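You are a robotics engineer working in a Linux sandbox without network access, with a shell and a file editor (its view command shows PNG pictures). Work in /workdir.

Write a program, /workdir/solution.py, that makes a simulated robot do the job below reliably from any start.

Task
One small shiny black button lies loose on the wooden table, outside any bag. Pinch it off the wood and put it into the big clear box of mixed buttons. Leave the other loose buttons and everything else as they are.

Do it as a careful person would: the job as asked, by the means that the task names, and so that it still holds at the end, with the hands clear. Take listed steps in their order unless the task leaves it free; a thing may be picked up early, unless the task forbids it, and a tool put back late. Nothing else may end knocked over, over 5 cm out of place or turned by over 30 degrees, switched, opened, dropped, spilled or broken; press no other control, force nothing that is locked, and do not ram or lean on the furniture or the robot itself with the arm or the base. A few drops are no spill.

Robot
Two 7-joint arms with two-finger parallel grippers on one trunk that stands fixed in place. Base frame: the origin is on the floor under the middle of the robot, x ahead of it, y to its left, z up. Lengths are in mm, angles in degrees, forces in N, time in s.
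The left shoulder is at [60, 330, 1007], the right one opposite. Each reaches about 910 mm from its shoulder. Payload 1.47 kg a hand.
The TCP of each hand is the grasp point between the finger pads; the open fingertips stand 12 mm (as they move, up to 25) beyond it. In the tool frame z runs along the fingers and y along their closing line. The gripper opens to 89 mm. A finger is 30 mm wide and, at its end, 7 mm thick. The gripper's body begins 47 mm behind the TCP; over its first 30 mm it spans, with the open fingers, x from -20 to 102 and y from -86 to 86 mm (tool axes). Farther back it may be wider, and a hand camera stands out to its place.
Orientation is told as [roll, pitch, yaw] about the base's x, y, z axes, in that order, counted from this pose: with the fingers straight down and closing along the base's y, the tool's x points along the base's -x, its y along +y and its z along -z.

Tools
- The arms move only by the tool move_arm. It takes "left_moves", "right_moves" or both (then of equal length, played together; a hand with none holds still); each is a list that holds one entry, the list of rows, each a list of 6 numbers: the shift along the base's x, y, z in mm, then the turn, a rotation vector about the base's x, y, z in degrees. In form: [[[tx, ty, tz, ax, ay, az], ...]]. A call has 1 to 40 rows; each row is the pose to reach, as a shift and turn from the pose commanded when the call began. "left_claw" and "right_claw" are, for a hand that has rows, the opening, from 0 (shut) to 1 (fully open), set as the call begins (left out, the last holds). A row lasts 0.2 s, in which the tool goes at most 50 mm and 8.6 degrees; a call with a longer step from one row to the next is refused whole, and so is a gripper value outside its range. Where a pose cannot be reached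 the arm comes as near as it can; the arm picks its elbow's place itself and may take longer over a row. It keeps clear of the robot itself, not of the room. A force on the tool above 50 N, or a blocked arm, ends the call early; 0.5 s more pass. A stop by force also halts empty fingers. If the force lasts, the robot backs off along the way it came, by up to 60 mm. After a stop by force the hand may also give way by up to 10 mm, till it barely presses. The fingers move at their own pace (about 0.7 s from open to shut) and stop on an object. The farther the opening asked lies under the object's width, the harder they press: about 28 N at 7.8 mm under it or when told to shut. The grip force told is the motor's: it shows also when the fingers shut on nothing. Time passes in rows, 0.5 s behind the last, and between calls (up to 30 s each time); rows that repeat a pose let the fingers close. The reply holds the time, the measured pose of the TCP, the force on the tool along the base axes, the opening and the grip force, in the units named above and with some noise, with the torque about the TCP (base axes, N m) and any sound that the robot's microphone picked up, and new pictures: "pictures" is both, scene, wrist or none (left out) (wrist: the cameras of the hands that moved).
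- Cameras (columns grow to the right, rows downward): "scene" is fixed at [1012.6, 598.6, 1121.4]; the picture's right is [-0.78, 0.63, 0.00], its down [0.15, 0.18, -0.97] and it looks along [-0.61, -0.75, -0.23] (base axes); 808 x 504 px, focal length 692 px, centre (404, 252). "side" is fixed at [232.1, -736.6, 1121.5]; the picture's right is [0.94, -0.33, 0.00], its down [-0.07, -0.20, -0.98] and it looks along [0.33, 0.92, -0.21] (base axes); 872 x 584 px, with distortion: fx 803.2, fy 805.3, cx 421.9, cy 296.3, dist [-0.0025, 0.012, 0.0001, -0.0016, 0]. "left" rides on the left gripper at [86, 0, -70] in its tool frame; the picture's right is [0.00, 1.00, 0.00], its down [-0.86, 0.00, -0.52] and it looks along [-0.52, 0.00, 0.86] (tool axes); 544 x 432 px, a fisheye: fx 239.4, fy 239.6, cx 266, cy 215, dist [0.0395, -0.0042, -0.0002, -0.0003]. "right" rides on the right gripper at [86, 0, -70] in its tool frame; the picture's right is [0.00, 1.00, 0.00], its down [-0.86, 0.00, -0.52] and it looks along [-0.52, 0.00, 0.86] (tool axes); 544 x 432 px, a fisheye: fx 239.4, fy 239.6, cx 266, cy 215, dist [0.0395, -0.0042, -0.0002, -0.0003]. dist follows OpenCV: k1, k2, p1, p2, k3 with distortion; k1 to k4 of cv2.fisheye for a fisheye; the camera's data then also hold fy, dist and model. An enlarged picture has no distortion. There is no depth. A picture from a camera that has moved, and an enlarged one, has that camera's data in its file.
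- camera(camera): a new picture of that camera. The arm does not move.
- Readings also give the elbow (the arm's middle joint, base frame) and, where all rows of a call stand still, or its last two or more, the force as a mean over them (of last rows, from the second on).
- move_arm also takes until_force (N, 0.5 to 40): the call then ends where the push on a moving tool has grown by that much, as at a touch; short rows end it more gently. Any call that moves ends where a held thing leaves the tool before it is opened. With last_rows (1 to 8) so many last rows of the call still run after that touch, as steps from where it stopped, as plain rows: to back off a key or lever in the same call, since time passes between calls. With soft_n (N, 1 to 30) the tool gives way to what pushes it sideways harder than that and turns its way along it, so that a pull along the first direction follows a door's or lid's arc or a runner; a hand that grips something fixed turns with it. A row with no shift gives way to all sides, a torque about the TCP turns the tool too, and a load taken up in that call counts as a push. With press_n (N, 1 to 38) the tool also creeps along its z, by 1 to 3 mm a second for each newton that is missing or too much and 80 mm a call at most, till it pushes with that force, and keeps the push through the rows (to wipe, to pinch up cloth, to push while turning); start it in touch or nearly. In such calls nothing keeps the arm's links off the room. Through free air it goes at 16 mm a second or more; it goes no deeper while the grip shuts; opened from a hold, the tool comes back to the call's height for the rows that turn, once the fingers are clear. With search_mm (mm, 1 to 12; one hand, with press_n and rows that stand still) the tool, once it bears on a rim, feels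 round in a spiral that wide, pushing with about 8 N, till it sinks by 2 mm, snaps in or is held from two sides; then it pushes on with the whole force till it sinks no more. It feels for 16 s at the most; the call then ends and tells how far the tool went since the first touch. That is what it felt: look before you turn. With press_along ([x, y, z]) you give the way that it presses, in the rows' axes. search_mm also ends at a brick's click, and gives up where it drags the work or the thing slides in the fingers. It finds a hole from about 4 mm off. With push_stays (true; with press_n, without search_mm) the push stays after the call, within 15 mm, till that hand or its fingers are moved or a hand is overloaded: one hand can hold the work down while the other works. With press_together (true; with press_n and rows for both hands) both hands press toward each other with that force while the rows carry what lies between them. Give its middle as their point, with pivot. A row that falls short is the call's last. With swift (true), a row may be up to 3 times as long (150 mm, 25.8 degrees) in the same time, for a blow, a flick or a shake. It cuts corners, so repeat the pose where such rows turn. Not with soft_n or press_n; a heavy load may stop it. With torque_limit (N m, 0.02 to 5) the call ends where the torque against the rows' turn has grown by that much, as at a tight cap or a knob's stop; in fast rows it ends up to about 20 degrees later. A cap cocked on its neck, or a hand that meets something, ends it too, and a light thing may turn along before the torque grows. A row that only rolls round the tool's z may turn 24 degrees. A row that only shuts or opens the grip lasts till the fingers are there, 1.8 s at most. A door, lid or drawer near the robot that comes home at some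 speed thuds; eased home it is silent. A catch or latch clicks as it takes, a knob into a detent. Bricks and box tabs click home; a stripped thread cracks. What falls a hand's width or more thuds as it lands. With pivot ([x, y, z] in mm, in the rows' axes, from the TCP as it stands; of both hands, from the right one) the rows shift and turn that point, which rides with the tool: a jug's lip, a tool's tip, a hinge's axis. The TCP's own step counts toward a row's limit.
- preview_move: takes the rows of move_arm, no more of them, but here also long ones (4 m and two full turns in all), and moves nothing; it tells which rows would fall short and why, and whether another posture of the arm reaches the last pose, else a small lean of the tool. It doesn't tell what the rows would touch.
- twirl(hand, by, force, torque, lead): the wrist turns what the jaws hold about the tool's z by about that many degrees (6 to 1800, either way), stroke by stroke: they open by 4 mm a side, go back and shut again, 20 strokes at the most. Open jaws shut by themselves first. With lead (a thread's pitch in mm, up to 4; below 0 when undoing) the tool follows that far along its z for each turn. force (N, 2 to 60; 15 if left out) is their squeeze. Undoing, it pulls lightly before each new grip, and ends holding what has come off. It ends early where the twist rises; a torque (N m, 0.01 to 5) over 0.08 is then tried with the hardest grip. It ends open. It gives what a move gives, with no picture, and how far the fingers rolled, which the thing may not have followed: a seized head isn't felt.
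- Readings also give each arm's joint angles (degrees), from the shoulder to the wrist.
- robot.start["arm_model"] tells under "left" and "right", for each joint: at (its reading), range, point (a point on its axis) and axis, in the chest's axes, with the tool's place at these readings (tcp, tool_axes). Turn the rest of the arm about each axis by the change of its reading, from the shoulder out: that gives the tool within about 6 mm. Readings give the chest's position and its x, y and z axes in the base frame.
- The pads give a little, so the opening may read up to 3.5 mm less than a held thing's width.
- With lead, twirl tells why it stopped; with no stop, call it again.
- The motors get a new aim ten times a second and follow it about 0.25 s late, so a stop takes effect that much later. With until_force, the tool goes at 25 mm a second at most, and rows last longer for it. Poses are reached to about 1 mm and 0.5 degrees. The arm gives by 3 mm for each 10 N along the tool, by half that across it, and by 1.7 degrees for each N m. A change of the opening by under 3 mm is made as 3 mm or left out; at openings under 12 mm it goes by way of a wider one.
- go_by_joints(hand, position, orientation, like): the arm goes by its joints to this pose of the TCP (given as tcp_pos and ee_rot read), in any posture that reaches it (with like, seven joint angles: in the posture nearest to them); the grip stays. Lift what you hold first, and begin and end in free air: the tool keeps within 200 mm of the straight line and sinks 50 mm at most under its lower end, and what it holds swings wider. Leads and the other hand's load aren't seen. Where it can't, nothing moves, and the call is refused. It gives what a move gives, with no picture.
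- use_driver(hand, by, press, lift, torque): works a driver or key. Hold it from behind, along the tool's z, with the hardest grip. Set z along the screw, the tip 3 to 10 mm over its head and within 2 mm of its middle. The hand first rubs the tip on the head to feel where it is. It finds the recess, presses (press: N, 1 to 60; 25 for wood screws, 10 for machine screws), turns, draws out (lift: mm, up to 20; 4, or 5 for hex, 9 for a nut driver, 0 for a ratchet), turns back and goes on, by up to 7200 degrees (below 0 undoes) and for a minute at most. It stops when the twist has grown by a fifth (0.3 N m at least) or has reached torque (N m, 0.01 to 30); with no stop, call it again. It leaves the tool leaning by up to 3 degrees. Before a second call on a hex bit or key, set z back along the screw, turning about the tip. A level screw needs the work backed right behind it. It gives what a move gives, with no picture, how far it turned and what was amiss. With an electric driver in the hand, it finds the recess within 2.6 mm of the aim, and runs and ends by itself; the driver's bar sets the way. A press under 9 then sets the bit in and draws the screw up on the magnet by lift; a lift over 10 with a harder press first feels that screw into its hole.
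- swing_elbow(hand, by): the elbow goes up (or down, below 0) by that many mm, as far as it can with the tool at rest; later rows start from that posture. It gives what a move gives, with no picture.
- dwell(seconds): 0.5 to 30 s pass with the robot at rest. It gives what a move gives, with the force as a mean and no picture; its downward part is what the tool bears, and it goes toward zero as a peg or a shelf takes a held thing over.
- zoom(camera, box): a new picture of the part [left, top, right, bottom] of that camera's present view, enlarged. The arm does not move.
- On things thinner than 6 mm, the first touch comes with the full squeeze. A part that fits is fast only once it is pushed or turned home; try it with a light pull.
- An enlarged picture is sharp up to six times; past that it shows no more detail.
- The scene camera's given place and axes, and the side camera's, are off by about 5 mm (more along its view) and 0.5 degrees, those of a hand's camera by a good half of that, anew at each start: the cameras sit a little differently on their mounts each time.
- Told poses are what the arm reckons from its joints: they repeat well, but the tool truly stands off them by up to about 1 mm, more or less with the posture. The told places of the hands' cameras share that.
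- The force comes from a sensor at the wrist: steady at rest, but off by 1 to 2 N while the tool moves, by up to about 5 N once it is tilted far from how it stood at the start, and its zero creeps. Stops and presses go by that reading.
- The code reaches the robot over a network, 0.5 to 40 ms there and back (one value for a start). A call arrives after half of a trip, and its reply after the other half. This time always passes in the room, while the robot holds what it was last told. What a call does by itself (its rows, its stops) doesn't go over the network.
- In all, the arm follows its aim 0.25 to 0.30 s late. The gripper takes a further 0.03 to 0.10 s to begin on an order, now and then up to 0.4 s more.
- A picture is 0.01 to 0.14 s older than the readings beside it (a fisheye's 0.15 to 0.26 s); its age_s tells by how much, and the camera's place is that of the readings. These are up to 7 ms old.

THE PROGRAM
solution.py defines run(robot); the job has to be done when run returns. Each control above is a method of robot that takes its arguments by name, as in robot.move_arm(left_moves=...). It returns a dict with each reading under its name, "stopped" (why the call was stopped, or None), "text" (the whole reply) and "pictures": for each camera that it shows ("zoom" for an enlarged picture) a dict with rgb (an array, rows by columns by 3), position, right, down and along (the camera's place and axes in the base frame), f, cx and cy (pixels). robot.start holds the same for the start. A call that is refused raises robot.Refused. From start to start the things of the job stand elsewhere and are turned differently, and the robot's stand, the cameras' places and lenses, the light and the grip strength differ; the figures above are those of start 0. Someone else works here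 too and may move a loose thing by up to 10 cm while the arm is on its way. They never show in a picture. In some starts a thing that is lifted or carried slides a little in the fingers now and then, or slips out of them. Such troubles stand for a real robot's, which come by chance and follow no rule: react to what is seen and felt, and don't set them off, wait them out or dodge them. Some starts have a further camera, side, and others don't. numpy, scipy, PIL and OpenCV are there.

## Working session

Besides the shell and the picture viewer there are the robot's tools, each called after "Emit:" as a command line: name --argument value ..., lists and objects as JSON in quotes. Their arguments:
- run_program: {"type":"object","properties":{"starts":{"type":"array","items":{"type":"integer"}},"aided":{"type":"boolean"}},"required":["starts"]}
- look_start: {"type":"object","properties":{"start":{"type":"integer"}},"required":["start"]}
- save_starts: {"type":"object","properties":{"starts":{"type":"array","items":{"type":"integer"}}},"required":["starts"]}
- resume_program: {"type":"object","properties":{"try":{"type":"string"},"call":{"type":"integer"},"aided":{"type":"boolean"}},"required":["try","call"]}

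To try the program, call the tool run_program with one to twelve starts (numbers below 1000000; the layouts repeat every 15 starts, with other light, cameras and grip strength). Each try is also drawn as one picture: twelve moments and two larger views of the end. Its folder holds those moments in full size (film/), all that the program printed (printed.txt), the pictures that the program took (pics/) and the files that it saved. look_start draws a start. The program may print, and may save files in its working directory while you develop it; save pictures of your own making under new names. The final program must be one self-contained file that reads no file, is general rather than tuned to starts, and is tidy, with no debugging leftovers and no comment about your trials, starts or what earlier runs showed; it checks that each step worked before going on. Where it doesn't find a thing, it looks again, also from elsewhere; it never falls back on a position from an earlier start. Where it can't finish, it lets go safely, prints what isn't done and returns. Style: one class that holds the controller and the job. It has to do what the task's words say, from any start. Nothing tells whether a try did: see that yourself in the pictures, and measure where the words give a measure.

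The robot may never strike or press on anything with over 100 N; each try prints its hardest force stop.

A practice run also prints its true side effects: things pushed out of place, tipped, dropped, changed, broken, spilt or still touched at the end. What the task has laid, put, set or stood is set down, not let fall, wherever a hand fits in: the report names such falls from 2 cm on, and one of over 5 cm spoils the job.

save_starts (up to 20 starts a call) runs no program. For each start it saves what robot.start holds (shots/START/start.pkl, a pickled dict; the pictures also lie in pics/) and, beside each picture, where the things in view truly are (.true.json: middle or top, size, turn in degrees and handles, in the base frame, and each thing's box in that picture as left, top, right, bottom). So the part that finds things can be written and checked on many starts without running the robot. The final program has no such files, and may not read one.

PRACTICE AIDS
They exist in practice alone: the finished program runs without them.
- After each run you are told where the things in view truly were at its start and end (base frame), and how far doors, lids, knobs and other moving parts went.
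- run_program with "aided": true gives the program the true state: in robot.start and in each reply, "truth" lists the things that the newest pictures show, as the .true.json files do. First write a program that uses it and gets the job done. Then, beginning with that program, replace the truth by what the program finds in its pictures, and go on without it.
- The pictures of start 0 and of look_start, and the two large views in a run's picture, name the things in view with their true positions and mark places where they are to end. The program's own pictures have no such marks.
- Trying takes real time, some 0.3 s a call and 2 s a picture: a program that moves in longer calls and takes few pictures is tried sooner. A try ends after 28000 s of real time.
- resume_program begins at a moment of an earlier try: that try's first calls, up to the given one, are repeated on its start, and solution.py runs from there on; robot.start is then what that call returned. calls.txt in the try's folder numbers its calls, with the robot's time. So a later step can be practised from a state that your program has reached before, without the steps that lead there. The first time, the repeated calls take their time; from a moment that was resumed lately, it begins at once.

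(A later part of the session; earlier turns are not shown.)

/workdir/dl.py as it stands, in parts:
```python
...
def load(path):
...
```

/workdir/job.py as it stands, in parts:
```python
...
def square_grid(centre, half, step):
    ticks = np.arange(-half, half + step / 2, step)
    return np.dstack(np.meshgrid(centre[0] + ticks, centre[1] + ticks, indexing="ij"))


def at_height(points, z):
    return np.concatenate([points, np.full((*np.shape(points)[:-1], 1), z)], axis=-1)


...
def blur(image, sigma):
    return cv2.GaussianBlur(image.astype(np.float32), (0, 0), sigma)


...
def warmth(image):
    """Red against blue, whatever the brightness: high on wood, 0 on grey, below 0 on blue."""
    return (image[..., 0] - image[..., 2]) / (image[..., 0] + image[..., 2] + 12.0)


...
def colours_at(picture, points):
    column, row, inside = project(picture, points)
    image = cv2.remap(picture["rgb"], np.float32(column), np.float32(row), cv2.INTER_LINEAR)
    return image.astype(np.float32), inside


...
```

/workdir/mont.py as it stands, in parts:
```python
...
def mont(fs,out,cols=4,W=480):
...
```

```bash
cd /workdir; cat devwrap.py; cat dl.py; cat mont.py; cat t18.py; ls runs/015_start4 | head; ls runs
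```

```text
# ---- development wrapper ----
import pickle, time as _time, sys as _sys
_run = run
class _Proxy:
    def __init__(s, r):
        s._r = r; s.start = r.start; s.Refused = r.Refused; s.log = [("start", "start", {}, r.start)]; s.f = open("log.txt", "w")
    def __getattr__(s, n):
        def f(**k):
            fr = _sys._getframe(1); names = []
            while fr and fr.f_code.co_name not in ("run", "put_button_in_box"): names.append(fr.f_code.co_name); fr = fr.f_back
            tag = "/".join(x for x in names[::-1] if x not in ("play", "<listcomp>", "move"))
            o = getattr(s._r, n)(**k)
            s.log.append((tag, n, k, o))
            b = [(t["centre"], t.get("tilt")) for t in o.get("truth", []) or [] if t["name"] == "small button" and t["size"][0] == 12.0][:1] if o.get("pictures") else ""
            rows = len((k.get("left_moves") or [[]])[0])
            print(len(s.log) - 1, tag, n, rows or "", o.get("time_s"), (o.get("stopped") or "")[:75], o.get("left_tcp_pos", ""), o.get("left_ee_rot", [""] * 3)[2], o.get("left_contact_force", ""), o.get("left_gripper_width", ""), o.get("left_gripper_force", ""), b or "", file=s.f, flush=True)
            return o
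        return f
def _trace(cls, name, px, show=False):
    g = getattr(cls, name) if cls else globals()[name]
    def w(*a, **k):
        r = g(*a, **k)
        with np.printoptions(precision=1, suppress=True):
            extra = ""
            if name in ("carry", "set_down", "pinch", "table_is_clear"):
                j = a[0]; extra = f"h={j.tip_height():.0f} w={j.state['left_gripper_width']} out={j.outside_box(j.tcp()[:2]):.0f} heap={j.heap_top}"
                px.short.append(f"{name}:{(f'ok({j.heap_top:.0f})' if name == 'set_down' else 'ok') if r else 'NO(' + extra + ')'}")
            if name == "buttons_on_table":
                if r: print("   >> seen", [{k: v for k, v in b.items() if k != "picture"} for b in r], file=px.f, flush=True)
            else: print("   >>", name, np.array(r).round(0).tolist() if name == "route" else r, extra, file=px.f, flush=True)
        return r
    if cls: setattr(cls, name, w)
    else: globals()[name] = w
def run(robot):
    px = _Proxy(robot); px.short = []
    for n in ("plan_pinch", "route", "buttons_on_table", "carry", "set_down", "pinch", "table_is_clear"): _trace(ButtonJob, n, px)
    for n in ("between_jaws", "fit_box", "table_height"): _trace(None, n, px)
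    try: _run(px)
    finally:
        print(" ".join(px.short))
        for t, n, k, o in px.log:
            for p in o.get("pictures", {}).values(): p["rgb"] = cv2.imencode(".jpg", p["rgb"], [1, 97])[1]
        pickle.dump(px.log, open("log.pkl", "wb"))
import pickle,cv2,numpy as np,glob
from scipy.spatial.transform import Rotation as Rot
import job as J
np.set_printoptions(suppress=True,precision=2,linewidth=200)
def load(path):
    L=pickle.load(open(path+'/log.pkl','rb')); pics=[]; last=None
    for i,(t,n,k,o) in enumerate(L):
        if 'left_tcp_pos' in o: last=o
        for c,p in o.get('pictures',{}).items():
            p['rgb']=cv2.imdecode(p['rgb'],1) if p['rgb'].ndim<3 else p['rgb']
            if c in('left','zoom','right') and i:
                h='right' if c=='right' else 'left'
                p.update(tool=Rot.from_euler('xyz',last[h+'_ee_rot'],degrees=True).as_matrix()@J.TOOL_DOWN,tcp=np.array(last[h+'_tcp_pos']),width=last[h+'_gripper_width'],tag=t,i=i,cam=c,truth=o.get('truth'))
                pics.append(p)
    return L,pics
def button(L):
    return np.array(L[0][3]['truth'][0]['centre'])
import sys,cv2,numpy as np,os
def mont(fs,out,cols=4,W=480):
    ims=[]
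    for f in fs:
        im=cv2.imread(f) if isinstance(f,str) else f
        s=W/max(im.shape[:2]); im=cv2.resize(im,None,fx=s,fy=s,interpolation=cv2.INTER_AREA)
        c=np.zeros((W,W,3),np.uint8); c[:im.shape[0],:im.shape[1]]=im[:W,:W]
        if isinstance(f,str): cv2.putText(c,os.path.basename(f)[:-4],(5,18),0,.6,(0,255,255),2)
        ims.append(c)
    while len(ims)%cols: ims.append(ims[0]*0)
    cv2.imwrite(out,np.vstack([np.hstack(ims[i:i+cols]) for i in range(0,len(ims),cols)]))
if __name__=='__main__': mont(sys.argv[4:],sys.argv[1],int(sys.argv[2]),int(sys.argv[3]))
from dl import *; from mont import mont
import sys
ims=[]
for r,idx in (('014_start31',(23,28,43,48)),('014_start4',(22,27,32,59,64)),('014_start30',(47,))):
    L,P=load('runs/'+r)
    for p in P:
        if p['i'] in idx:
            grid=J.square_grid((0,0),32,.2); pts=p['tcp']+J.at_height(grid,J.TIP)@p['tool'].T
            im=J.colours_at(p,pts)[0]
            res=J.between_jaws(p,p['width'],False)
            b=[t for t in p['truth'] if t['name']=='small button'][0]['centre']; tr=((np.array(b)-p['tcp'])@p['tool'])[:2]
            print(r,p['i'],res,tr)
            w=J.warmth(J.blur(im,1.2))
            ims+= [np.clip(im*1.5,0,255).astype(np.uint8)[...,::-1].copy(),cv2.applyColorMap(np.clip(w*400+40,0,255).astype(np.uint8),cv2.COLORMAP_TURBO)]
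            cv2.putText(ims[-2],f"{r[9:]} {p['i']}",(2,18),0,.6,(0,255,255),2)
mont(ims,'v/m.png',6,280)
calls.txt
film
film.png
log.pkl
log.txt
pics
printed.txt
solution.py
002_start0
003_start0
004_start1
004_start2
004_start3
004_start4
004_start5
004_start6
005_start1
005_start3
005_start4
006_start6
007_start1
007_start4
007_start7
007_start8
008_start10
008_start12
008_start13
008_start14
008_start19
008_start21
008_start7
008_start9
009_start0
009_start6
010_start1
010_start19
010_start4
010_start7
011_start10
011_start19
011_start22
011_start25
011_start28
011_start9
012_start11
012_start15
012_start16
012_start17
012_start18
012_start22
013_start11
013_start16
013_start18
013_start20
013_start23
013_start24
013_start26
013_start27
014_start23
014_start26
014_start27
014_start29
014_start30
014_start31
014_start32
014_start4
015_start13
015_start30
015_start31
015_start33
015_start35
015_start36
015_start37
015_start4
```

```bash
cd /workdir; sed -n 285,340p job.py; cut -c1-220 runs/015_start4/log.txt | head -120
```

```text
    def attitude(self, hand="left"):
        return Rotation.from_euler("xyz", self.state[f"{hand}_ee_rot"], degrees=True)

    def opening(self):
        return self.state["left_gripper_width"]

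    def holding(self):
        return self.state["left_gripper_force"] > 5.0 and 1.2 < self.opening() < BUTTON_WIDTH + 2.0

    def tip_height(self):
        return self.tcp()[2] - TIP - self.table_z

    def over(self, place, height):
        """The TCP position that puts the fingertips this high over a place on the table."""
        return np.array([*place, self.table_z + height + TIP])

    def rows(self, points, yaw, hand="left", step=45.0):
        """Rows that take a hand through these TCP positions, upright and turned to this yaw."""
        twist = Rotation.from_euler("z", yaw, degrees=True) * self.attitude(hand).inv()
        twist = twist.as_rotvec(degrees=True)
        corners = np.vstack([self.tcp(hand), points]) - self.tcp(hand)
        least = np.linalg.norm(twist) / 8.0 / (len(corners) - 1)
        shifts = []
        for start, end in zip(corners, corners[1:]):
            count = int(max(np.linalg.norm(end - start) / step, least)) + 1
            shifts.extend(np.linspace(start, end, count + 1)[1:])
        return np.hstack([shifts, np.linspace(np.zeros(3), twist, len(shifts) + 1)[1:]]).tolist()

    def play(self, rows, hand="left", opening=None, **options):
        """Play rows on one hand; returns why the call stopped early, if it did."""
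        options[f"{hand}_moves"] = [rows]
        if opening is not None:
            options[f"{hand}_claw"] = opening / FULL_OPENING
        self.state = self.robot.move_arm(**options)
        return self.state["stopped"]

    def move(self, points, yaw=None, step=45.0, **options):
        self.yaw = self.yaw if yaw is None else yaw
        return self.play(self.rows(points, self.yaw, step=step), **options)

    def travel(self, points, yaw=None, **options):
        """A move through free air, in which nothing may stop the hand."""
        stopped = self.move(points, yaw, **options)
        if stopped:
            raise RuntimeError(f"the hand was stopped on its way ({stopped})")

    def stay(self, count=1, **options):
        return self.play([[0.0] * 6] * count, **options)

    def rise(self, height=HOVER, **options):
        if self.table_z is not None and self.tip_height() < height - 2.0:
            self.move(self.over(self.tcp()[:2], height), **options)

    def feel_down(self, lowest):
        """Go straight down till the fingers touch; False if they meet nothing over `lowest`."""
        return bool(self.move(self.over(self.tcp()[:2], lowest), step=4.0, until_force=TOUCH))
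1 get_ready move_arm  2.4  [420.1, 193.9, 1129.6] 0.0 [0.3, 0.4, 0.1] 88.8 0.1 
2 get_ready go_by_joints  4.6  [530.4, 149.8, 1039.7] 44.7 [-0.4, 0.0, 0.2] 88.8 0.0 
3 survey/look_from/travel move_arm 3 5.8  [650.2, 130.0, 1041.0] 45.5 [-0.2, 0.0, 0.5] 24.3 0.0 
4 survey/look_from/look dwell  6.8  [650.0, 130.4, 1040.2] 45.5 [-0.1, 0.0, -0.3] 24.3 0.0 
5 survey/look_from/look camera  None       [([474.0, 209.0, 741.0], 0)]
6 survey/look_from/travel move_arm 3 8.1  [529.9, 149.8, 1040.9] 45.1 [-0.1, 0.2, 0.3] 24.3 0.0 
7 survey/look_from/look dwell  9.1  [529.7, 149.5, 1039.3] 45.1 [-0.1, 0.2, 0.1] 24.3 0.0 
8 survey/look_from/look camera  None       [([474.0, 209.0, 741.0], 0)]
   >> table_height 738.0 
   >> fit_box (np.float32(0.7292443), array([722., -68.]), -44) 
   >> fit_box (np.float32(0.71612877), array([719., -68.]), -44) 
9 search/sightings/look dwell  15.5  [529.7, 149.5, 1039.3] 45.1 [-0.3, 0.4, 0.1] 24.3 0.1 
10 search/sightings/look camera  None       [([474.0, 209.0, 741.0], 0)]
11 search/sightings/scan/w/buttons_on_table/enlarge zoom  None       [([474.0, 209.0, 741.0], 0)]
   >> seen [{'place': array([477.1, 208.2]), 'width': np.float64(11.371846577083568), 'axis': array([0.5, 0.9]), 'free': np.float64(1.0), 'on_wood': np.True_}]
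12 w/pinch/travel move_arm 5 17.3  [537.3, 269.5, 866.1] 44.7 [0.1, 0.0, 0.4] 24.3 0.1 
13 w/pinch/look dwell  18.3  [537.5, 269.2, 866.6] 44.7 [0.0, 0.2, 0.4] 24.3 0.0 
14 w/pinch/look camera  None       [([474.0, 209.0, 741.0], 0)]
15 w/pinch/w/buttons_on_table/enlarge zoom  None       [([474.0, 209.0, 741.0], 0)]
   >> seen [{'place': array([476.7, 209.4]), 'width': np.float64(11.641219905433168), 'axis': array([-0.8, -0.6]), 'free': np.float64(1.0), 'on_wood': np.True_}]
   >> plan_pinch (45, -7) 
16 w/pinch/straddle/travel move_arm 3 19.6  [471.9, 204.7, 866.9] 44.8 [-0.2, 0.1, -0.1] 24.3 0.1 
17 w/pinch/straddle/feel_down move_arm 31 25.6 stopped in row 28 (left hand): the force on the tool changed by as much as  [472.0, 204.3, 765.2] 45.3 [0.0, 0.1, 1.1] 24.3 0.2 
18 w/pinch/straddle/look dwell  26.6  [472.0, 204.3, 765.2] 45.3 [0.0, 0.2, 0.7] 24.3 0.2 
19 w/pinch/straddle/look camera  None       [([474.0, 209.0, 741.0], 0)]
20 w/pinch/straddle/enlarge zoom  None       [([474.0, 209.0, 741.0], 0)]
   >> between_jaws [-3.8  1.5] 
21 w/pinch/straddle/travel move_arm 2 27.6  [468.3, 202.9, 781.0] 44.8 [0.1, 0.2, 0.0] 24.3 0.1 
22 w/pinch/straddle/feel_down move_arm 10 29.4 stopped in row 6 (left hand): the force on the tool changed by as much as w [468.6, 202.7, 765.3] 44.8 [0.0, 0.3, 0.6] 24.3 0.1 
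23 w/pinch/straddle/look dwell  30.4  [468.7, 202.6, 765.2] 44.8 [0.2, 0.3, 0.3] 24.3 0.0 
24 w/pinch/straddle/look camera  None       [([474.0, 209.0, 741.0], 0)]
25 w/pinch/straddle/enlarge zoom  None       [([474.0, 209.0, 741.0], 0)]
   >> between_jaws [-7.5  0. ] 
26 w/pinch/stay move_arm 1 31.2  [468.7, 203.0, 765.2] 44.8 [0.2, -1.0, 2.5] 24.3 0.0 
27 w/pinch/stay move_arm 4 32.7  [468.8, 203.0, 765.5] 44.8 [-0.2, -0.1, 2.5] 12.0 28.2 
   >> pinch True h=0 w=12.0 out=239 heap=67.0
28 w/carry/follow_box/look dwell  33.7  [468.8, 203.1, 765.5] 44.8 [0.0, -0.3, 2.7] 12.0 27.9 
29 w/carry/follow_box/look camera  None       [([474.0, 209.0, 742.0], 2)]
   >> fit_box (np.float32(0.76287365), array([713., -71.]), -44) 
   >> route [[469.0, 203.0, 775.0], [483.0, 187.0, 775.0], [497.0, 172.0, 775.0], [510.0, 157.0, 775.0], [523.0, 143.0, 775.0], [538.0, 126.0, 775.0], [550.0, 113.0, 775.0], [564.0, 98.0, 775.0], [580.0, 80.0, 808.0], [5
30 w/carry move_arm 17 38.3 stopped in row 14 (left hand): the held thing left the tool; the commanded  [637.9, 17.0, 850.1] 44.9 [0.3, 0.6, 0.5] 0.0 21.3 
   >> carry False h=85 w=0.0 out=-11 heap=67.0
31 let_go/stay move_arm 5 40.0  [637.8, 17.2, 849.9] 44.9 [-0.3, 0.3, 0.2] 24.0 0.1 
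32 let_go/rise move_arm 7 42.0  [637.5, 17.3, 868.7] 44.9 [-0.1, 0.3, 0.2] 24.0 0.0 
33 search/sightings/look dwell  43.0  [637.5, 17.3, 868.4] 44.9 [0.2, 0.2, 0.0] 24.0 0.1 
34 search/sightings/look camera  None       [([696.0, 134.0, 742.0], 0)]
35 search/sightings/scan/w/buttons_on_table/enlarge zoom  None       [([696.0, 134.0, 742.0], 0)]
36 search/sightings/scan/w/buttons_on_table/enlarge zoom  None       [([696.0, 134.0, 742.0], 0)]
37 search/sightings/scan/w/buttons_on_table/enlarge zoom  None       [([696.0, 134.0, 742.0], 0)]
38 search/sightings/scan/w/buttons_on_table/enlarge zoom  None       [([696.0, 134.0, 742.0], 0)]
39 search/sightings/scan/w/buttons_on_table/enlarge zoom  None       [([696.0, 134.0, 742.0], 0)]
40 search/sightings/scan/w/buttons_on_table/enlarge zoom  None       [([696.0, 134.0, 742.0], 0)]
41 search/sightings/look_from/travel move_arm 5 45.5  [650.0, 129.5, 1040.1] 44.9 [0.1, 0.4, 0.0] 24.0 0.0 
42 search/sightings/look_from/look dwell  46.5  [650.0, 129.5, 1040.1] 44.9 [0.1, 0.3, 0.1] 24.0 0.1 
43 search/sightings/look_from/look camera  None       [([696.0, 134.0, 742.0], 0)]
44 search/sightings/scan/w/buttons_on_table/enlarge zoom  None       [([696.0, 134.0, 742.0], 0)]
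   >> seen [{'place': array([696.2, 133.1]), 'width': np.float64(11.793412248843966), 'axis': array([-0.9, -0.4]), 'free': np.float64(1.0), 'on_wood': np.False_}]
45 search/sightings/scan/w/buttons_on_table/enlarge zoom  None       [([696.0, 134.0, 742.0], 0)]
46 search/sightings/scan/w/buttons_on_table/enlarge zoom  None       [([696.0, 134.0, 742.0], 0)]
47 search/sightings/scan/w/buttons_on_table/enlarge zoom  None       [([696.0, 134.0, 742.0], 0)]
48 search/sightings/scan/w/buttons_on_table/enlarge zoom  None       [([696.0, 134.0, 742.0], 0)]
49 search/sightings/scan/w/buttons_on_table/enlarge zoom  None       [([696.0, 134.0, 742.0], 0)]
50 search/sightings/scan/w/buttons_on_table/enlarge zoom  None       [([696.0, 134.0, 742.0], 0)]
51 search/sightings/look_from/travel move_arm 3 48.3  [530.6, 150.0, 1040.0] 45.4 [0.5, -0.1, 0.0] 24.0 0.0 
52 search/sightings/look_from/look dwell  49.3  [530.7, 149.9, 1039.7] 45.4 [0.4, 0.3, 0.1] 24.0 0.1 
53 search/sightings/look_from/look camera  None       [([696.0, 134.0, 742.0], 0)]
54 search/sightings/scan/w/buttons_on_table/enlarge zoom  None       [([696.0, 134.0, 742.0], 0)]
55 search/sightings/scan/w/buttons_on_table/enlarge zoom  None       [([696.0, 134.0, 742.0], 0)]
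56 search/sightings/scan/w/buttons_on_table/enlarge zoom  None       [([696.0, 134.0, 742.0], 0)]
57 search/sightings/scan/w/buttons_on_table/enlarge zoom  None       [([696.0, 134.0, 742.0], 0)]
58 search/sightings/scan/w/buttons_on_table/enlarge zoom  None       [([696.0, 134.0, 742.0], 0)]
59 search/sightings/scan/w/buttons_on_table/enlarge zoom  None       [([696.0, 134.0, 742.0], 0)]
60 search/sightings/scan/w/buttons_on_table/enlarge zoom  None       [([696.0, 134.0, 742.0], 0)]
61 search/sightings/scan/w/buttons_on_table/enlarge zoom  None       [([696.0, 134.0, 742.0], 0)]
62 search/sightings/look_from/travel move_arm 6 51.8  [699.8, 329.1, 1040.2] 44.8 [0.5, 0.2, 0.4] 24.0 0.0 
63 search/sightings/look_from/look dwell  52.8  [699.7, 329.5, 1039.8] 44.9 [0.3, 0.3, 0.1] 24.0 0.1 
64 search/sightings/look_from/look camera  None       [([696.0, 134.0, 742.0], 0)]
65 search/sightings/scan/w/buttons_on_table/enlarge zoom  None       [([696.0, 134.0, 742.0], 0)]
66 search/sightings/scan/w/buttons_on_table/enlarge zoom  None       [([696.0, 134.0, 742.0], 0)]
67 search/sightings/scan/w/buttons_on_table/enlarge zoom  None       [([696.0, 134.0, 742.0], 0)]
   >> seen [{'place': array([696.9, 135.9]), 'width': np.float64(11.781309505921115), 'axis': array([-1. ,  0.2]), 'free': np.float64(1.0), 'on_wood': np.False_}]
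68 search/sightings/scan/w/buttons_on_table/enlarge zoom  None       [([696.0, 134.0, 742.0], 0)]
69 search/sightings/scan/w/buttons_on_table/enlarge zoom  None       [([696.0, 134.0, 742.0], 0)]
70 search/sightings/scan/w/buttons_on_table/enlarge zoom  None       [([696.0, 134.0, 742.0], 0)]
71 search/sightings/scan/w/buttons_on_table/enlarge zoom  None       [([696.0, 134.0, 742.0], 0)]
72 search/sightings/scan/w/buttons_on_table/enlarge zoom  None       [([696.0, 134.0, 742.0], 0)]
73 search/sightings/look_from/travel move_arm 3 54.6  [599.5, 390.3, 1040.6] 45.0 [0.1, 0.4, 0.3] 24.0 0.0 
74 search/sightings/look_from/look dwell  55.6  [599.8, 390.0, 1039.9] 44.9 [0.4, 0.3, 0.2] 24.0 0.1 
75 search/sightings/look_from/look camera  None       [([696.0, 134.0, 742.0], 0)]
76 search/sightings/scan/w/buttons_on_table/enlarge zoom  None       [([696.0, 134.0, 742.0], 0)]
77 search/sightings/scan/w/buttons_on_table/enlarge zoom  None       [([696.0, 134.0, 742.0], 0)]
78 search/sightings/scan/w/buttons_on_table/enlarge zoom  None       [([696.0, 134.0, 742.0], 0)]
79 search/sightings/scan/w/buttons_on_table/enlarge zoom  None       [([696.0, 134.0, 742.0], 0)]
80 search/sightings/scan/w/buttons_on_table/enlarge zoom  None       [([696.0, 134.0, 742.0], 0)]
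81 search/sightings/scan/w/buttons_on_table/enlarge zoom  None       [([696.0, 134.0, 742.0], 0)]
82 search/sightings/scan/w/buttons_on_table/enlarge zoom  None       [([696.0, 134.0, 742.0], 0)]
   >> seen [{'place': array([695.2, 136.9]), 'width': np.float64(11.950002775222014), 'axis': array([-0.7,  0.7]), 'free': np.float64(1.0), 'on_wood': np.False_}]
83 search/sightings/look_from/travel move_arm 6 59.0  [401.3, 301.6, 1040.8] 89.8 [0.3, 0.2, -0.1] 24.0 0.1 
84 search/sightings/look_from/look dwell  60.0  [401.2, 301.4, 1040.7] 89.8 [0.2, 0.2, 0.1] 24.0 0.1 
85 search/sightings/look_from/look camera  None       [([696.0, 134.0, 742.0], 0)]
86 search/sightings/scan/w/buttons_on_table/enlarge zoom  None       [([696.0, 134.0, 742.0], 0)]
87 search/sightings/scan/w/buttons_on_table/enlarge zoom  None       [([696.0, 134.0, 742.0], 0)]
88 search/sightings/scan/w/buttons_on_table/enlarge zoom  None       [([696.0, 134.0, 742.0], 0)]
89 search/sightings/scan/w/buttons_on_table/enlarge zoom  None       [([696.0, 134.0, 742.0], 0)]
90 search/sightings/scan/w/buttons_on_table/enlarge zoom  None       [([696.0, 134.0, 742.0], 0)]
91 search/sightings/scan/w/buttons_on_table/enlarge zoom  None       [([696.0, 134.0, 742.0], 0)]
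   >> seen [{'place': array([691.3, 136.2]), 'width': np.float64(11.988240106402639), 'axis': array([-1. ,  0.2]), 'free': np.float64(1.0), 'on_wood': np.False_}]
92 search/sightings/look_from/travel move_arm 3 62.4  [399.2, 180.4, 1040.6] 90.1 [0.5, 0.1, 0.1] 24.0 0.1 
93 search/sightings/look_from/look dwell  63.4  [399.2, 180.4, 1040.6] 90.1 [0.2, 0.2, 0.1] 24.0 0.0 
94 search/sightings/look_from/look camera  None       [([696.0, 134.0, 742.0], 0)]
95 search/sightings/scan/w/buttons_on_table/enlarge zoom  None       [([696.0, 134.0, 742.0], 0)]
96 search/sightings/scan/w/buttons_on_table/enlarge zoom  None       [([696.0, 134.0, 742.0], 0)]
   >> seen [{'place': array([691. , 134.3]), 'width': np.float64(11.446427328083562), 'axis': array([0.3, 1. ]), 'free': np.float64(0.9928241927216812), 'on_wood': np.False_}]
97 search/sightings/scan/w/buttons_on_table/enlarge zoom  None       [([696.0, 134.0, 742.0], 0)]
98 search/sightings/scan/w/buttons_on_table/enlarge zoom  None       [([696.0, 134.0, 742.0], 0)]
99 search/sightings/scan/w/buttons_on_table/enlarge zoom  None       [([696.0, 134.0, 742.0], 0)]
100 search/sightings/look_from/travel move_arm 11 66.9  [620.1, -1.0, 1039.6] 9.9 [0.1, 0.2, 0.5] 24.0 0.1 
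101 search/sightings/look_from/look dwell  67.9  [620.3, -0.5, 1039.4] 10.0 [0.3, 0.2, 0.0] 24.0 0.1 
102 search/sightings/look_from/look camera  None       [([696.0, 134.0, 742.0], 0)]
103 search/sightings/scan/w/buttons_on_table/enlarge zoom  None       [([696.0, 134.0, 742.0], 0)]
```

View /workdir/runs/015_start4/film.png

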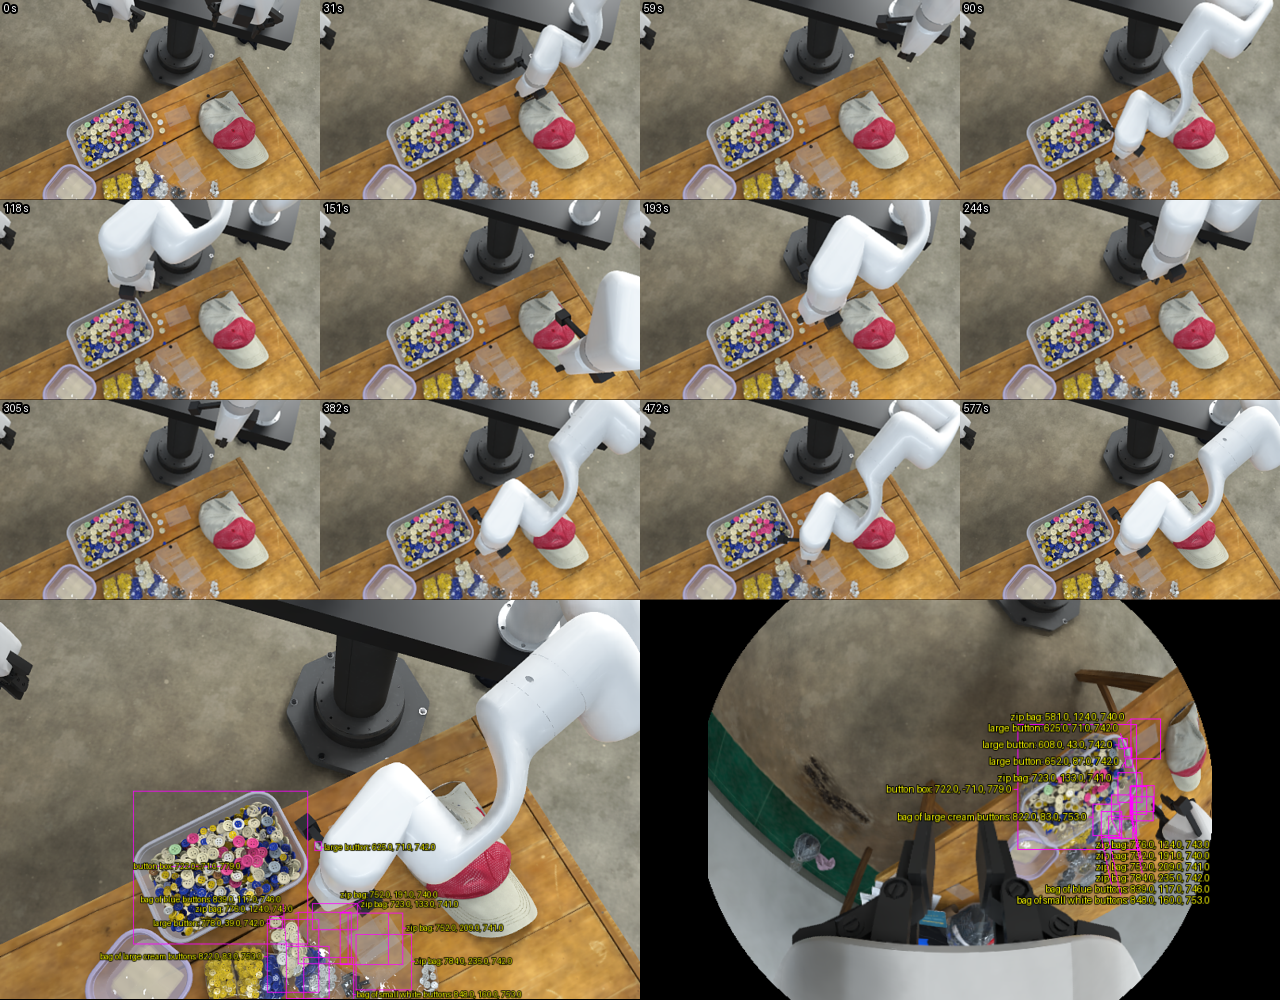

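```bash
cd /workdir; grep -n -E "pinch|between_jaws" runs/015_start4/log.txt | cut -c1-200 | sed -n 22,75p; cat > t20.py <<'EOF'
from dl import *; from mont import mont
import sys
ims=[]
L,P=load('runs/'+sys.argv[1])
for p in P:
    if 'straddle' in p['tag'] and p['cam']=='zoom' and len(ims)<24:
        grid=J.square_grid((0,0),32,.2); pts=p['tcp']+J.at_height(grid,J.TIP)@p['tool'].T
        im=J.colours_at(p,pts)[0]
        b=[t for t in p['truth'] if t['name']=='small button' and t['size'][0]==12][0]['centre']; tr=((np.array(b)-p['tcp'])@p['tool'])[:2]
        print(p['i'],tr)
        w=J.warmth(J.blur(im,1.2))
        ims+= [np.clip(im*1.5,0,255).astype(np.uint8)[...,::-1].copy(),cv2.applyColorMap(np.clip(w*400+40,0,255).astype(np.uint8),cv2.COLORMAP_TURBO)]
        cv2.putText(ims[-2],f"{p['i']}",(2,18),0,.6,(0,255,255),2)
mont(ims,'v/m.png',6,280)
EOF
python t20.py 015_start4
```

```text
136:119 w/pinch/look dwell  74.5  [743.1, 129.4, 889.6] 10.0 [0.3, 0.0, 0.1] 24.0 0.0 
137:120 w/pinch/look camera  None       [([696.0, 134.0, 742.0], 0)]
138:121 w/pinch/w/buttons_on_table/enlarge zoom  None       [([696.0, 134.0, 742.0], 0)]
140:   >> plan_pinch (70, 1) 
141:122 w/pinch/straddle/travel move_arm 8 77.6  [698.3, 131.9, 869.0] 70.0 [0.1, -0.1, 0.0] 24.0 0.0 
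142:123 w/pinch/straddle/feel_down move_arm 31 83.6 stopped in row 28 (left hand): the force on the tool changed by as much as  [698.6, 131.7, 766.3] 70.0 [0.2, 0.3, 0.4] 24.0 0.1 
143:124 w/pinch/straddle/look dwell  84.6  [698.7, 132.0, 766.3] 70.0 [0.1, 0.3, 0.1] 24.0 0.0 
144:125 w/pinch/straddle/look camera  None       [([696.0, 133.0, 742.0], 0)]
145:126 w/pinch/straddle/enlarge zoom  None       [([696.0, 133.0, 742.0], 0)]
146:   >> between_jaws [10.8 -6. ] 
147:127 w/pinch/straddle/travel move_arm 2 85.8  [700.7, 121.4, 782.4] 70.1 [0.4, 0.3, -0.5] 24.0 0.0 
148:128 w/pinch/straddle/feel_down move_arm 10 87.5 stopped in row 6 (left hand): the force on the tool changed by as much as w [701.3, 120.9, 767.6] 70.0 [0.2, 0.6, 0.5] 24.0 0.1 
149:129 w/pinch/straddle/look dwell  88.5  [701.3, 120.9, 767.7] 70.0 [0.4, 0.2, 0.2] 24.0 0.1 
150:130 w/pinch/straddle/look camera  None       [([697.0, 133.0, 742.0], 8)]
151:131 w/pinch/straddle/enlarge zoom  None       [([697.0, 133.0, 742.0], 8)]
152:   >> between_jaws None 
153:   >> pinch False h=2 w=24.0 out=33 heap=67.0
249:222 w/pinch/travel move_arm 9 124.4  [741.5, 126.3, 891.3] 10.1 [0.8, 0.0, -0.1] 24.0 0.2 
250:223 w/pinch/look dwell  125.4  [741.6, 126.6, 891.9] 10.1 [0.7, 0.3, -0.2] 24.0 0.1 
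251:224 w/pinch/look camera  None       [([697.0, 133.0, 742.0], 0)]
252:225 w/pinch/w/buttons_on_table/enlarge zoom  None       [([697.0, 133.0, 742.0], 0)]
254:   >> plan_pinch (85, 1) 
255:226 w/pinch/straddle/travel move_arm 10 128.1  [698.1, 132.8, 868.1] 85.0 [0.7, 0.6, 0.0] 24.0 0.0 
256:227 w/pinch/straddle/feel_down move_arm 31 134.2 stopped in row 28 (left hand): the force on the tool changed by as much as  [698.7, 132.8, 766.0] 84.9 [0.8, 0.3, 0.4] 24.0 0.1 
257:228 w/pinch/straddle/look dwell  135.2  [698.7, 132.7, 766.1] 84.9 [1.0, 0.3, 0.1] 24.0 0.0 
258:229 w/pinch/straddle/look camera  None       [([697.0, 133.0, 742.0], 0)]
259:230 w/pinch/straddle/enlarge zoom  None       [([697.0, 133.0, 742.0], 0)]
260:   >> between_jaws None 
261:   >> pinch False h=1 w=24.0 out=39 heap=67.0
359:321 w/pinch/travel move_arm 9 173.8  [740.5, 125.0, 893.3] 10.2 [0.3, 0.3, 0.0] 24.0 0.1 
360:322 w/pinch/look dwell  174.8  [740.5, 125.0, 892.8] 10.2 [0.4, 0.5, 0.1] 24.0 0.1 
361:323 w/pinch/look camera  None       [([697.0, 133.0, 742.0], 0)]
362:324 w/pinch/w/buttons_on_table/enlarge zoom  None       [([697.0, 133.0, 742.0], 0)]
364:   >> plan_pinch (55, 3) 
365:325 w/pinch/straddle/travel move_arm 6 176.7  [700.4, 135.0, 868.8] 55.1 [0.8, 0.4, 0.0] 24.0 0.2 
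366:326 w/pinch/straddle/feel_down move_arm 31 182.7 stopped in row 28 (left hand): the force on the tool changed by as much as  [700.8, 133.9, 766.3] 54.9 [0.6, 0.5, 0.9] 24.0 0.1 
367:327 w/pinch/straddle/look dwell  183.7  [700.7, 133.9, 766.4] 54.9 [0.5, 0.4, 0.7] 24.0 0.1 
368:328 w/pinch/straddle/look camera  None       [([697.0, 133.0, 742.0], 0)]
369:329 w/pinch/straddle/enlarge zoom  None       [([697.0, 133.0, 742.0], 0)]
370:   >> between_jaws None 
371:   >> pinch False h=1 w=24.0 out=41 heap=67.0
466:419 w/pinch/travel move_arm 9 222.1  [742.1, 126.1, 892.8] 10.0 [0.4, 0.2, 0.1] 24.0 0.0 
467:420 w/pinch/look dwell  223.1  [742.1, 126.1, 892.8] 10.0 [0.8, 0.4, 0.1] 24.0 0.0 
468:421 w/pinch/look camera  None       [([697.0, 133.0, 742.0], 0)]
469:422 w/pinch/w/buttons_on_table/enlarge zoom  None       [([697.0, 133.0, 742.0], 0)]
471:   >> plan_pinch (70, 1) 
472:423 w/pinch/straddle/travel move_arm 8 225.4  [699.3, 132.2, 868.0] 69.9 [0.9, 0.4, 0.1] 24.0 0.1 
473:424 w/pinch/straddle/feel_down move_arm 31 231.5 stopped in row 28 (left hand): the force on the tool changed by as much as  [699.9, 131.8, 766.2] 69.7 [0.9, 0.4, 0.7] 24.0 0.1 
474:425 w/pinch/straddle/look dwell  232.5  [699.9, 131.7, 766.2] 69.7 [0.9, 0.4, 0.5] 24.0 0.0 
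475:426 w/pinch/straddle/look camera  None       [([698.0, 132.0, 742.0], 0)]
476:427 w/pinch/straddle/enlarge zoom  None       [([698.0, 132.0, 742.0], 0)]
477:   >> between_jaws None 
478:   >> pinch False h=1 w=24.0 out=39 heap=67.0
575:518 w/pinch/travel move_arm 9 270.0  [739.6, 125.0, 893.5] 10.0 [0.4, 0.0, 0.4] 24.0 0.0 
20 [-4.79  1.93]
25 [-8.31  0.81]
126 [-0.06  2.88]
131 [-9.76  8.13]
230 [-0.15  1.76]
329 [2.82 2.51]
427 [0.38 1.89]
526 [0.47 1.76]
626 [-0.69  1.31]
724 [3.16 2.28]
823 [0.76 2.02]
922 [-0.67  1.66]
```

View /workdir/v/m.png

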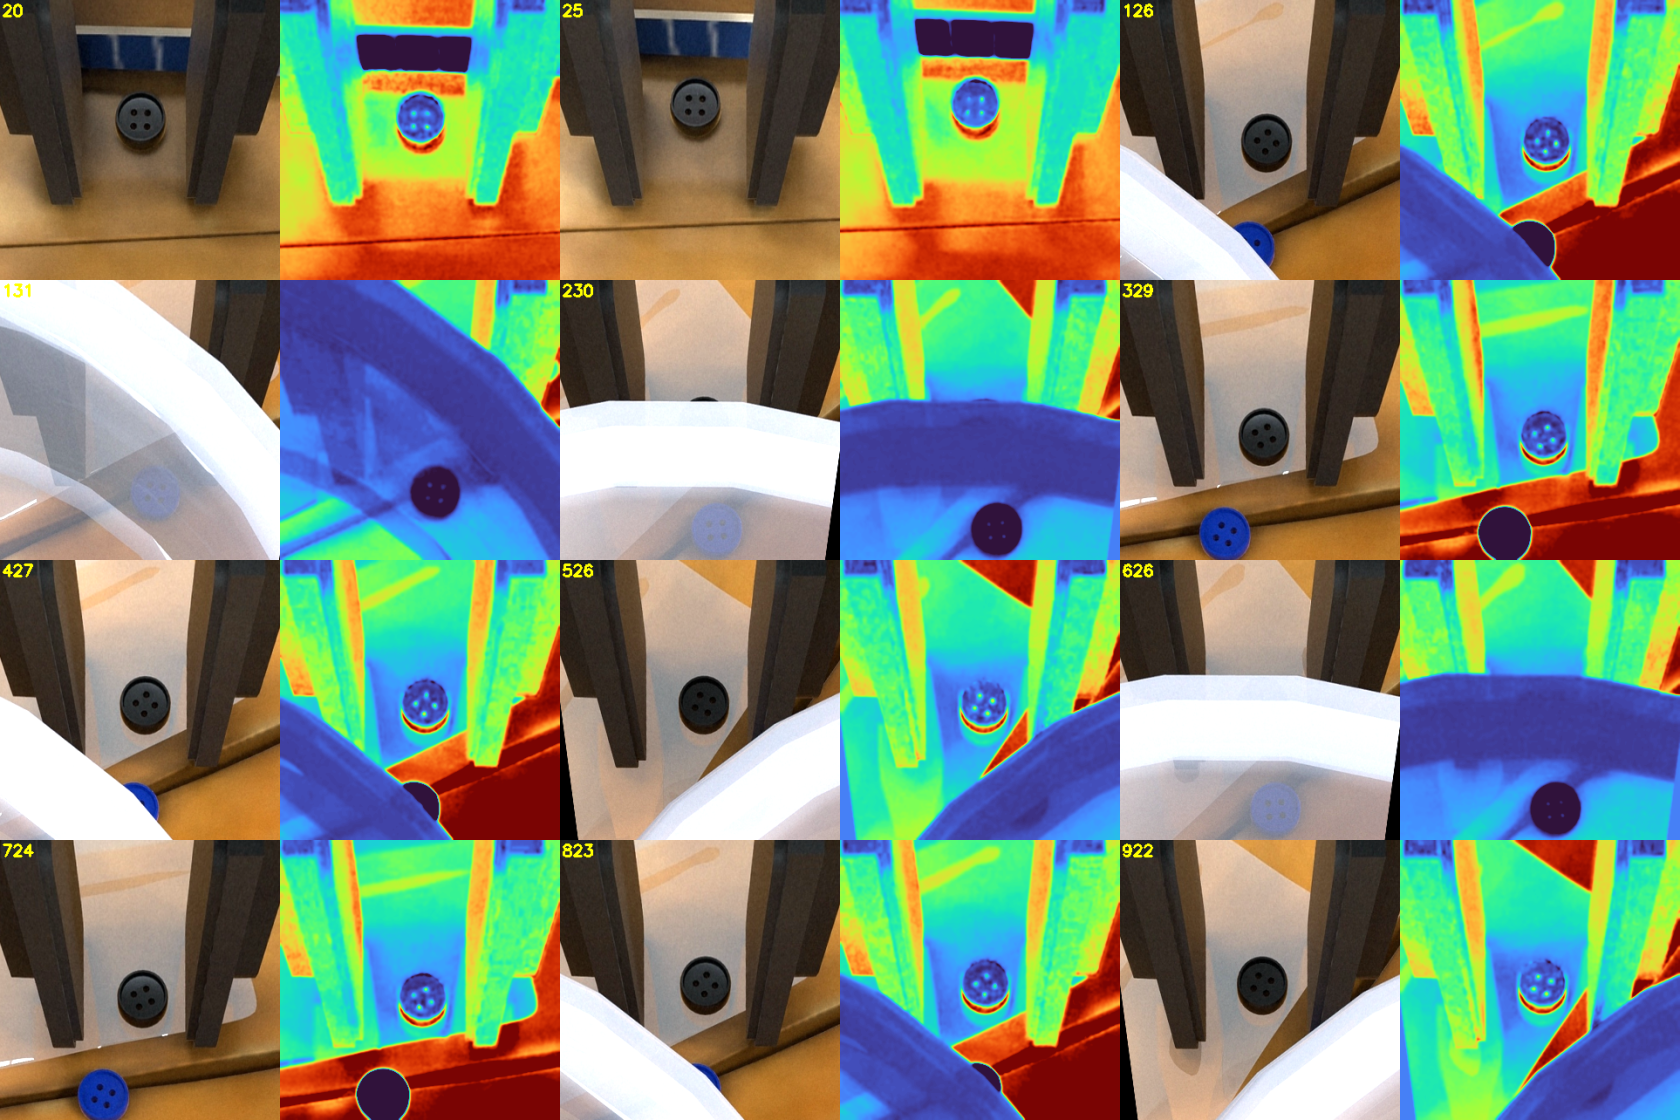

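```bash
cd /workdir; cat t19.py; cat > t21.py <<'EOF'
from dl import *
import sys,os
S=[]
for r in sorted(glob.glob('runs/0*')):
    if not os.path.exists(r+'/log.pkl'): continue
    try: L,P=load(r)
    except Exception as e: print(r,e); continue
    for p in P:
        if 'straddle' in p['tag'] and p['cam']=='zoom' and p['truth']:
            bs=[t for t in p['truth'] if t['name']=='small button']
            if not bs: continue
            trs=[((np.array(b['centre'])-p['tcp'])@p['tool'])[:2] for b in bs]
            k=int(np.argmin([np.hypot(*t) for t in trs]))
            S.append(dict(p,run=r[5:],tr=trs[k],tilt=bs[k].get('tilt'),truth=None))
print(len(S)); pickle.dump(S,open('jaws.pkl','wb'))
EOF
python t21.py
```

```text
from dl import *; from mont import mont
import sys,re
E=[]
src=open('job.py').read().replace("return places[peak(score)] if score.max() > 0.12 else None","return places[peak(score)], score.max()"); ns={}; exec(src,ns)
for r in sorted(glob.glob('runs/*')):
    if r[5:8]<sys.argv[1]: continue
    try: L,P=load(r)
    except: continue
    offs=[];cur=0;M={}
    for line in open(r+'/log.txt'):
        m=re.search(r'plan_pinch \((-?\d+), (-?\d+)',line)
        if m: cur=int(m[2])
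        if 'straddle/enlarge' in line: M[int(line.split()[0])]=cur
    for p in P:
        if p['i'] in M and p['truth']:
            b=[t for t in p['truth'] if t['name']=='small button']
            if not b: continue
            b=min(b,key=lambda t:np.linalg.norm(np.array(t['centre'])-p['tcp'])); tr=((np.array(b['centre'])-p['tcp'])@p['tool'])[:2]
            res=ns['between_jaws'](p,p['width'],np.array([M[p['i']],0.]),b['tilt']>45 and b['tilt']<135)
            if res is None: print(r,p['i'],'no tips'); continue
            e=res[0]-tr
            if np.abs(e).max()>2 or res[1]<.2: print(r,p['i'],res[0],tr,round(float(res[1]),2),b['tilt'])
            if np.abs(e).max()<3: E.append([*e,res[1]])
print(len(E),np.mean(E,0),np.std(E,0),np.min(E,0))
runs/002_start0 'NoneType' object is not subscriptable
87
```

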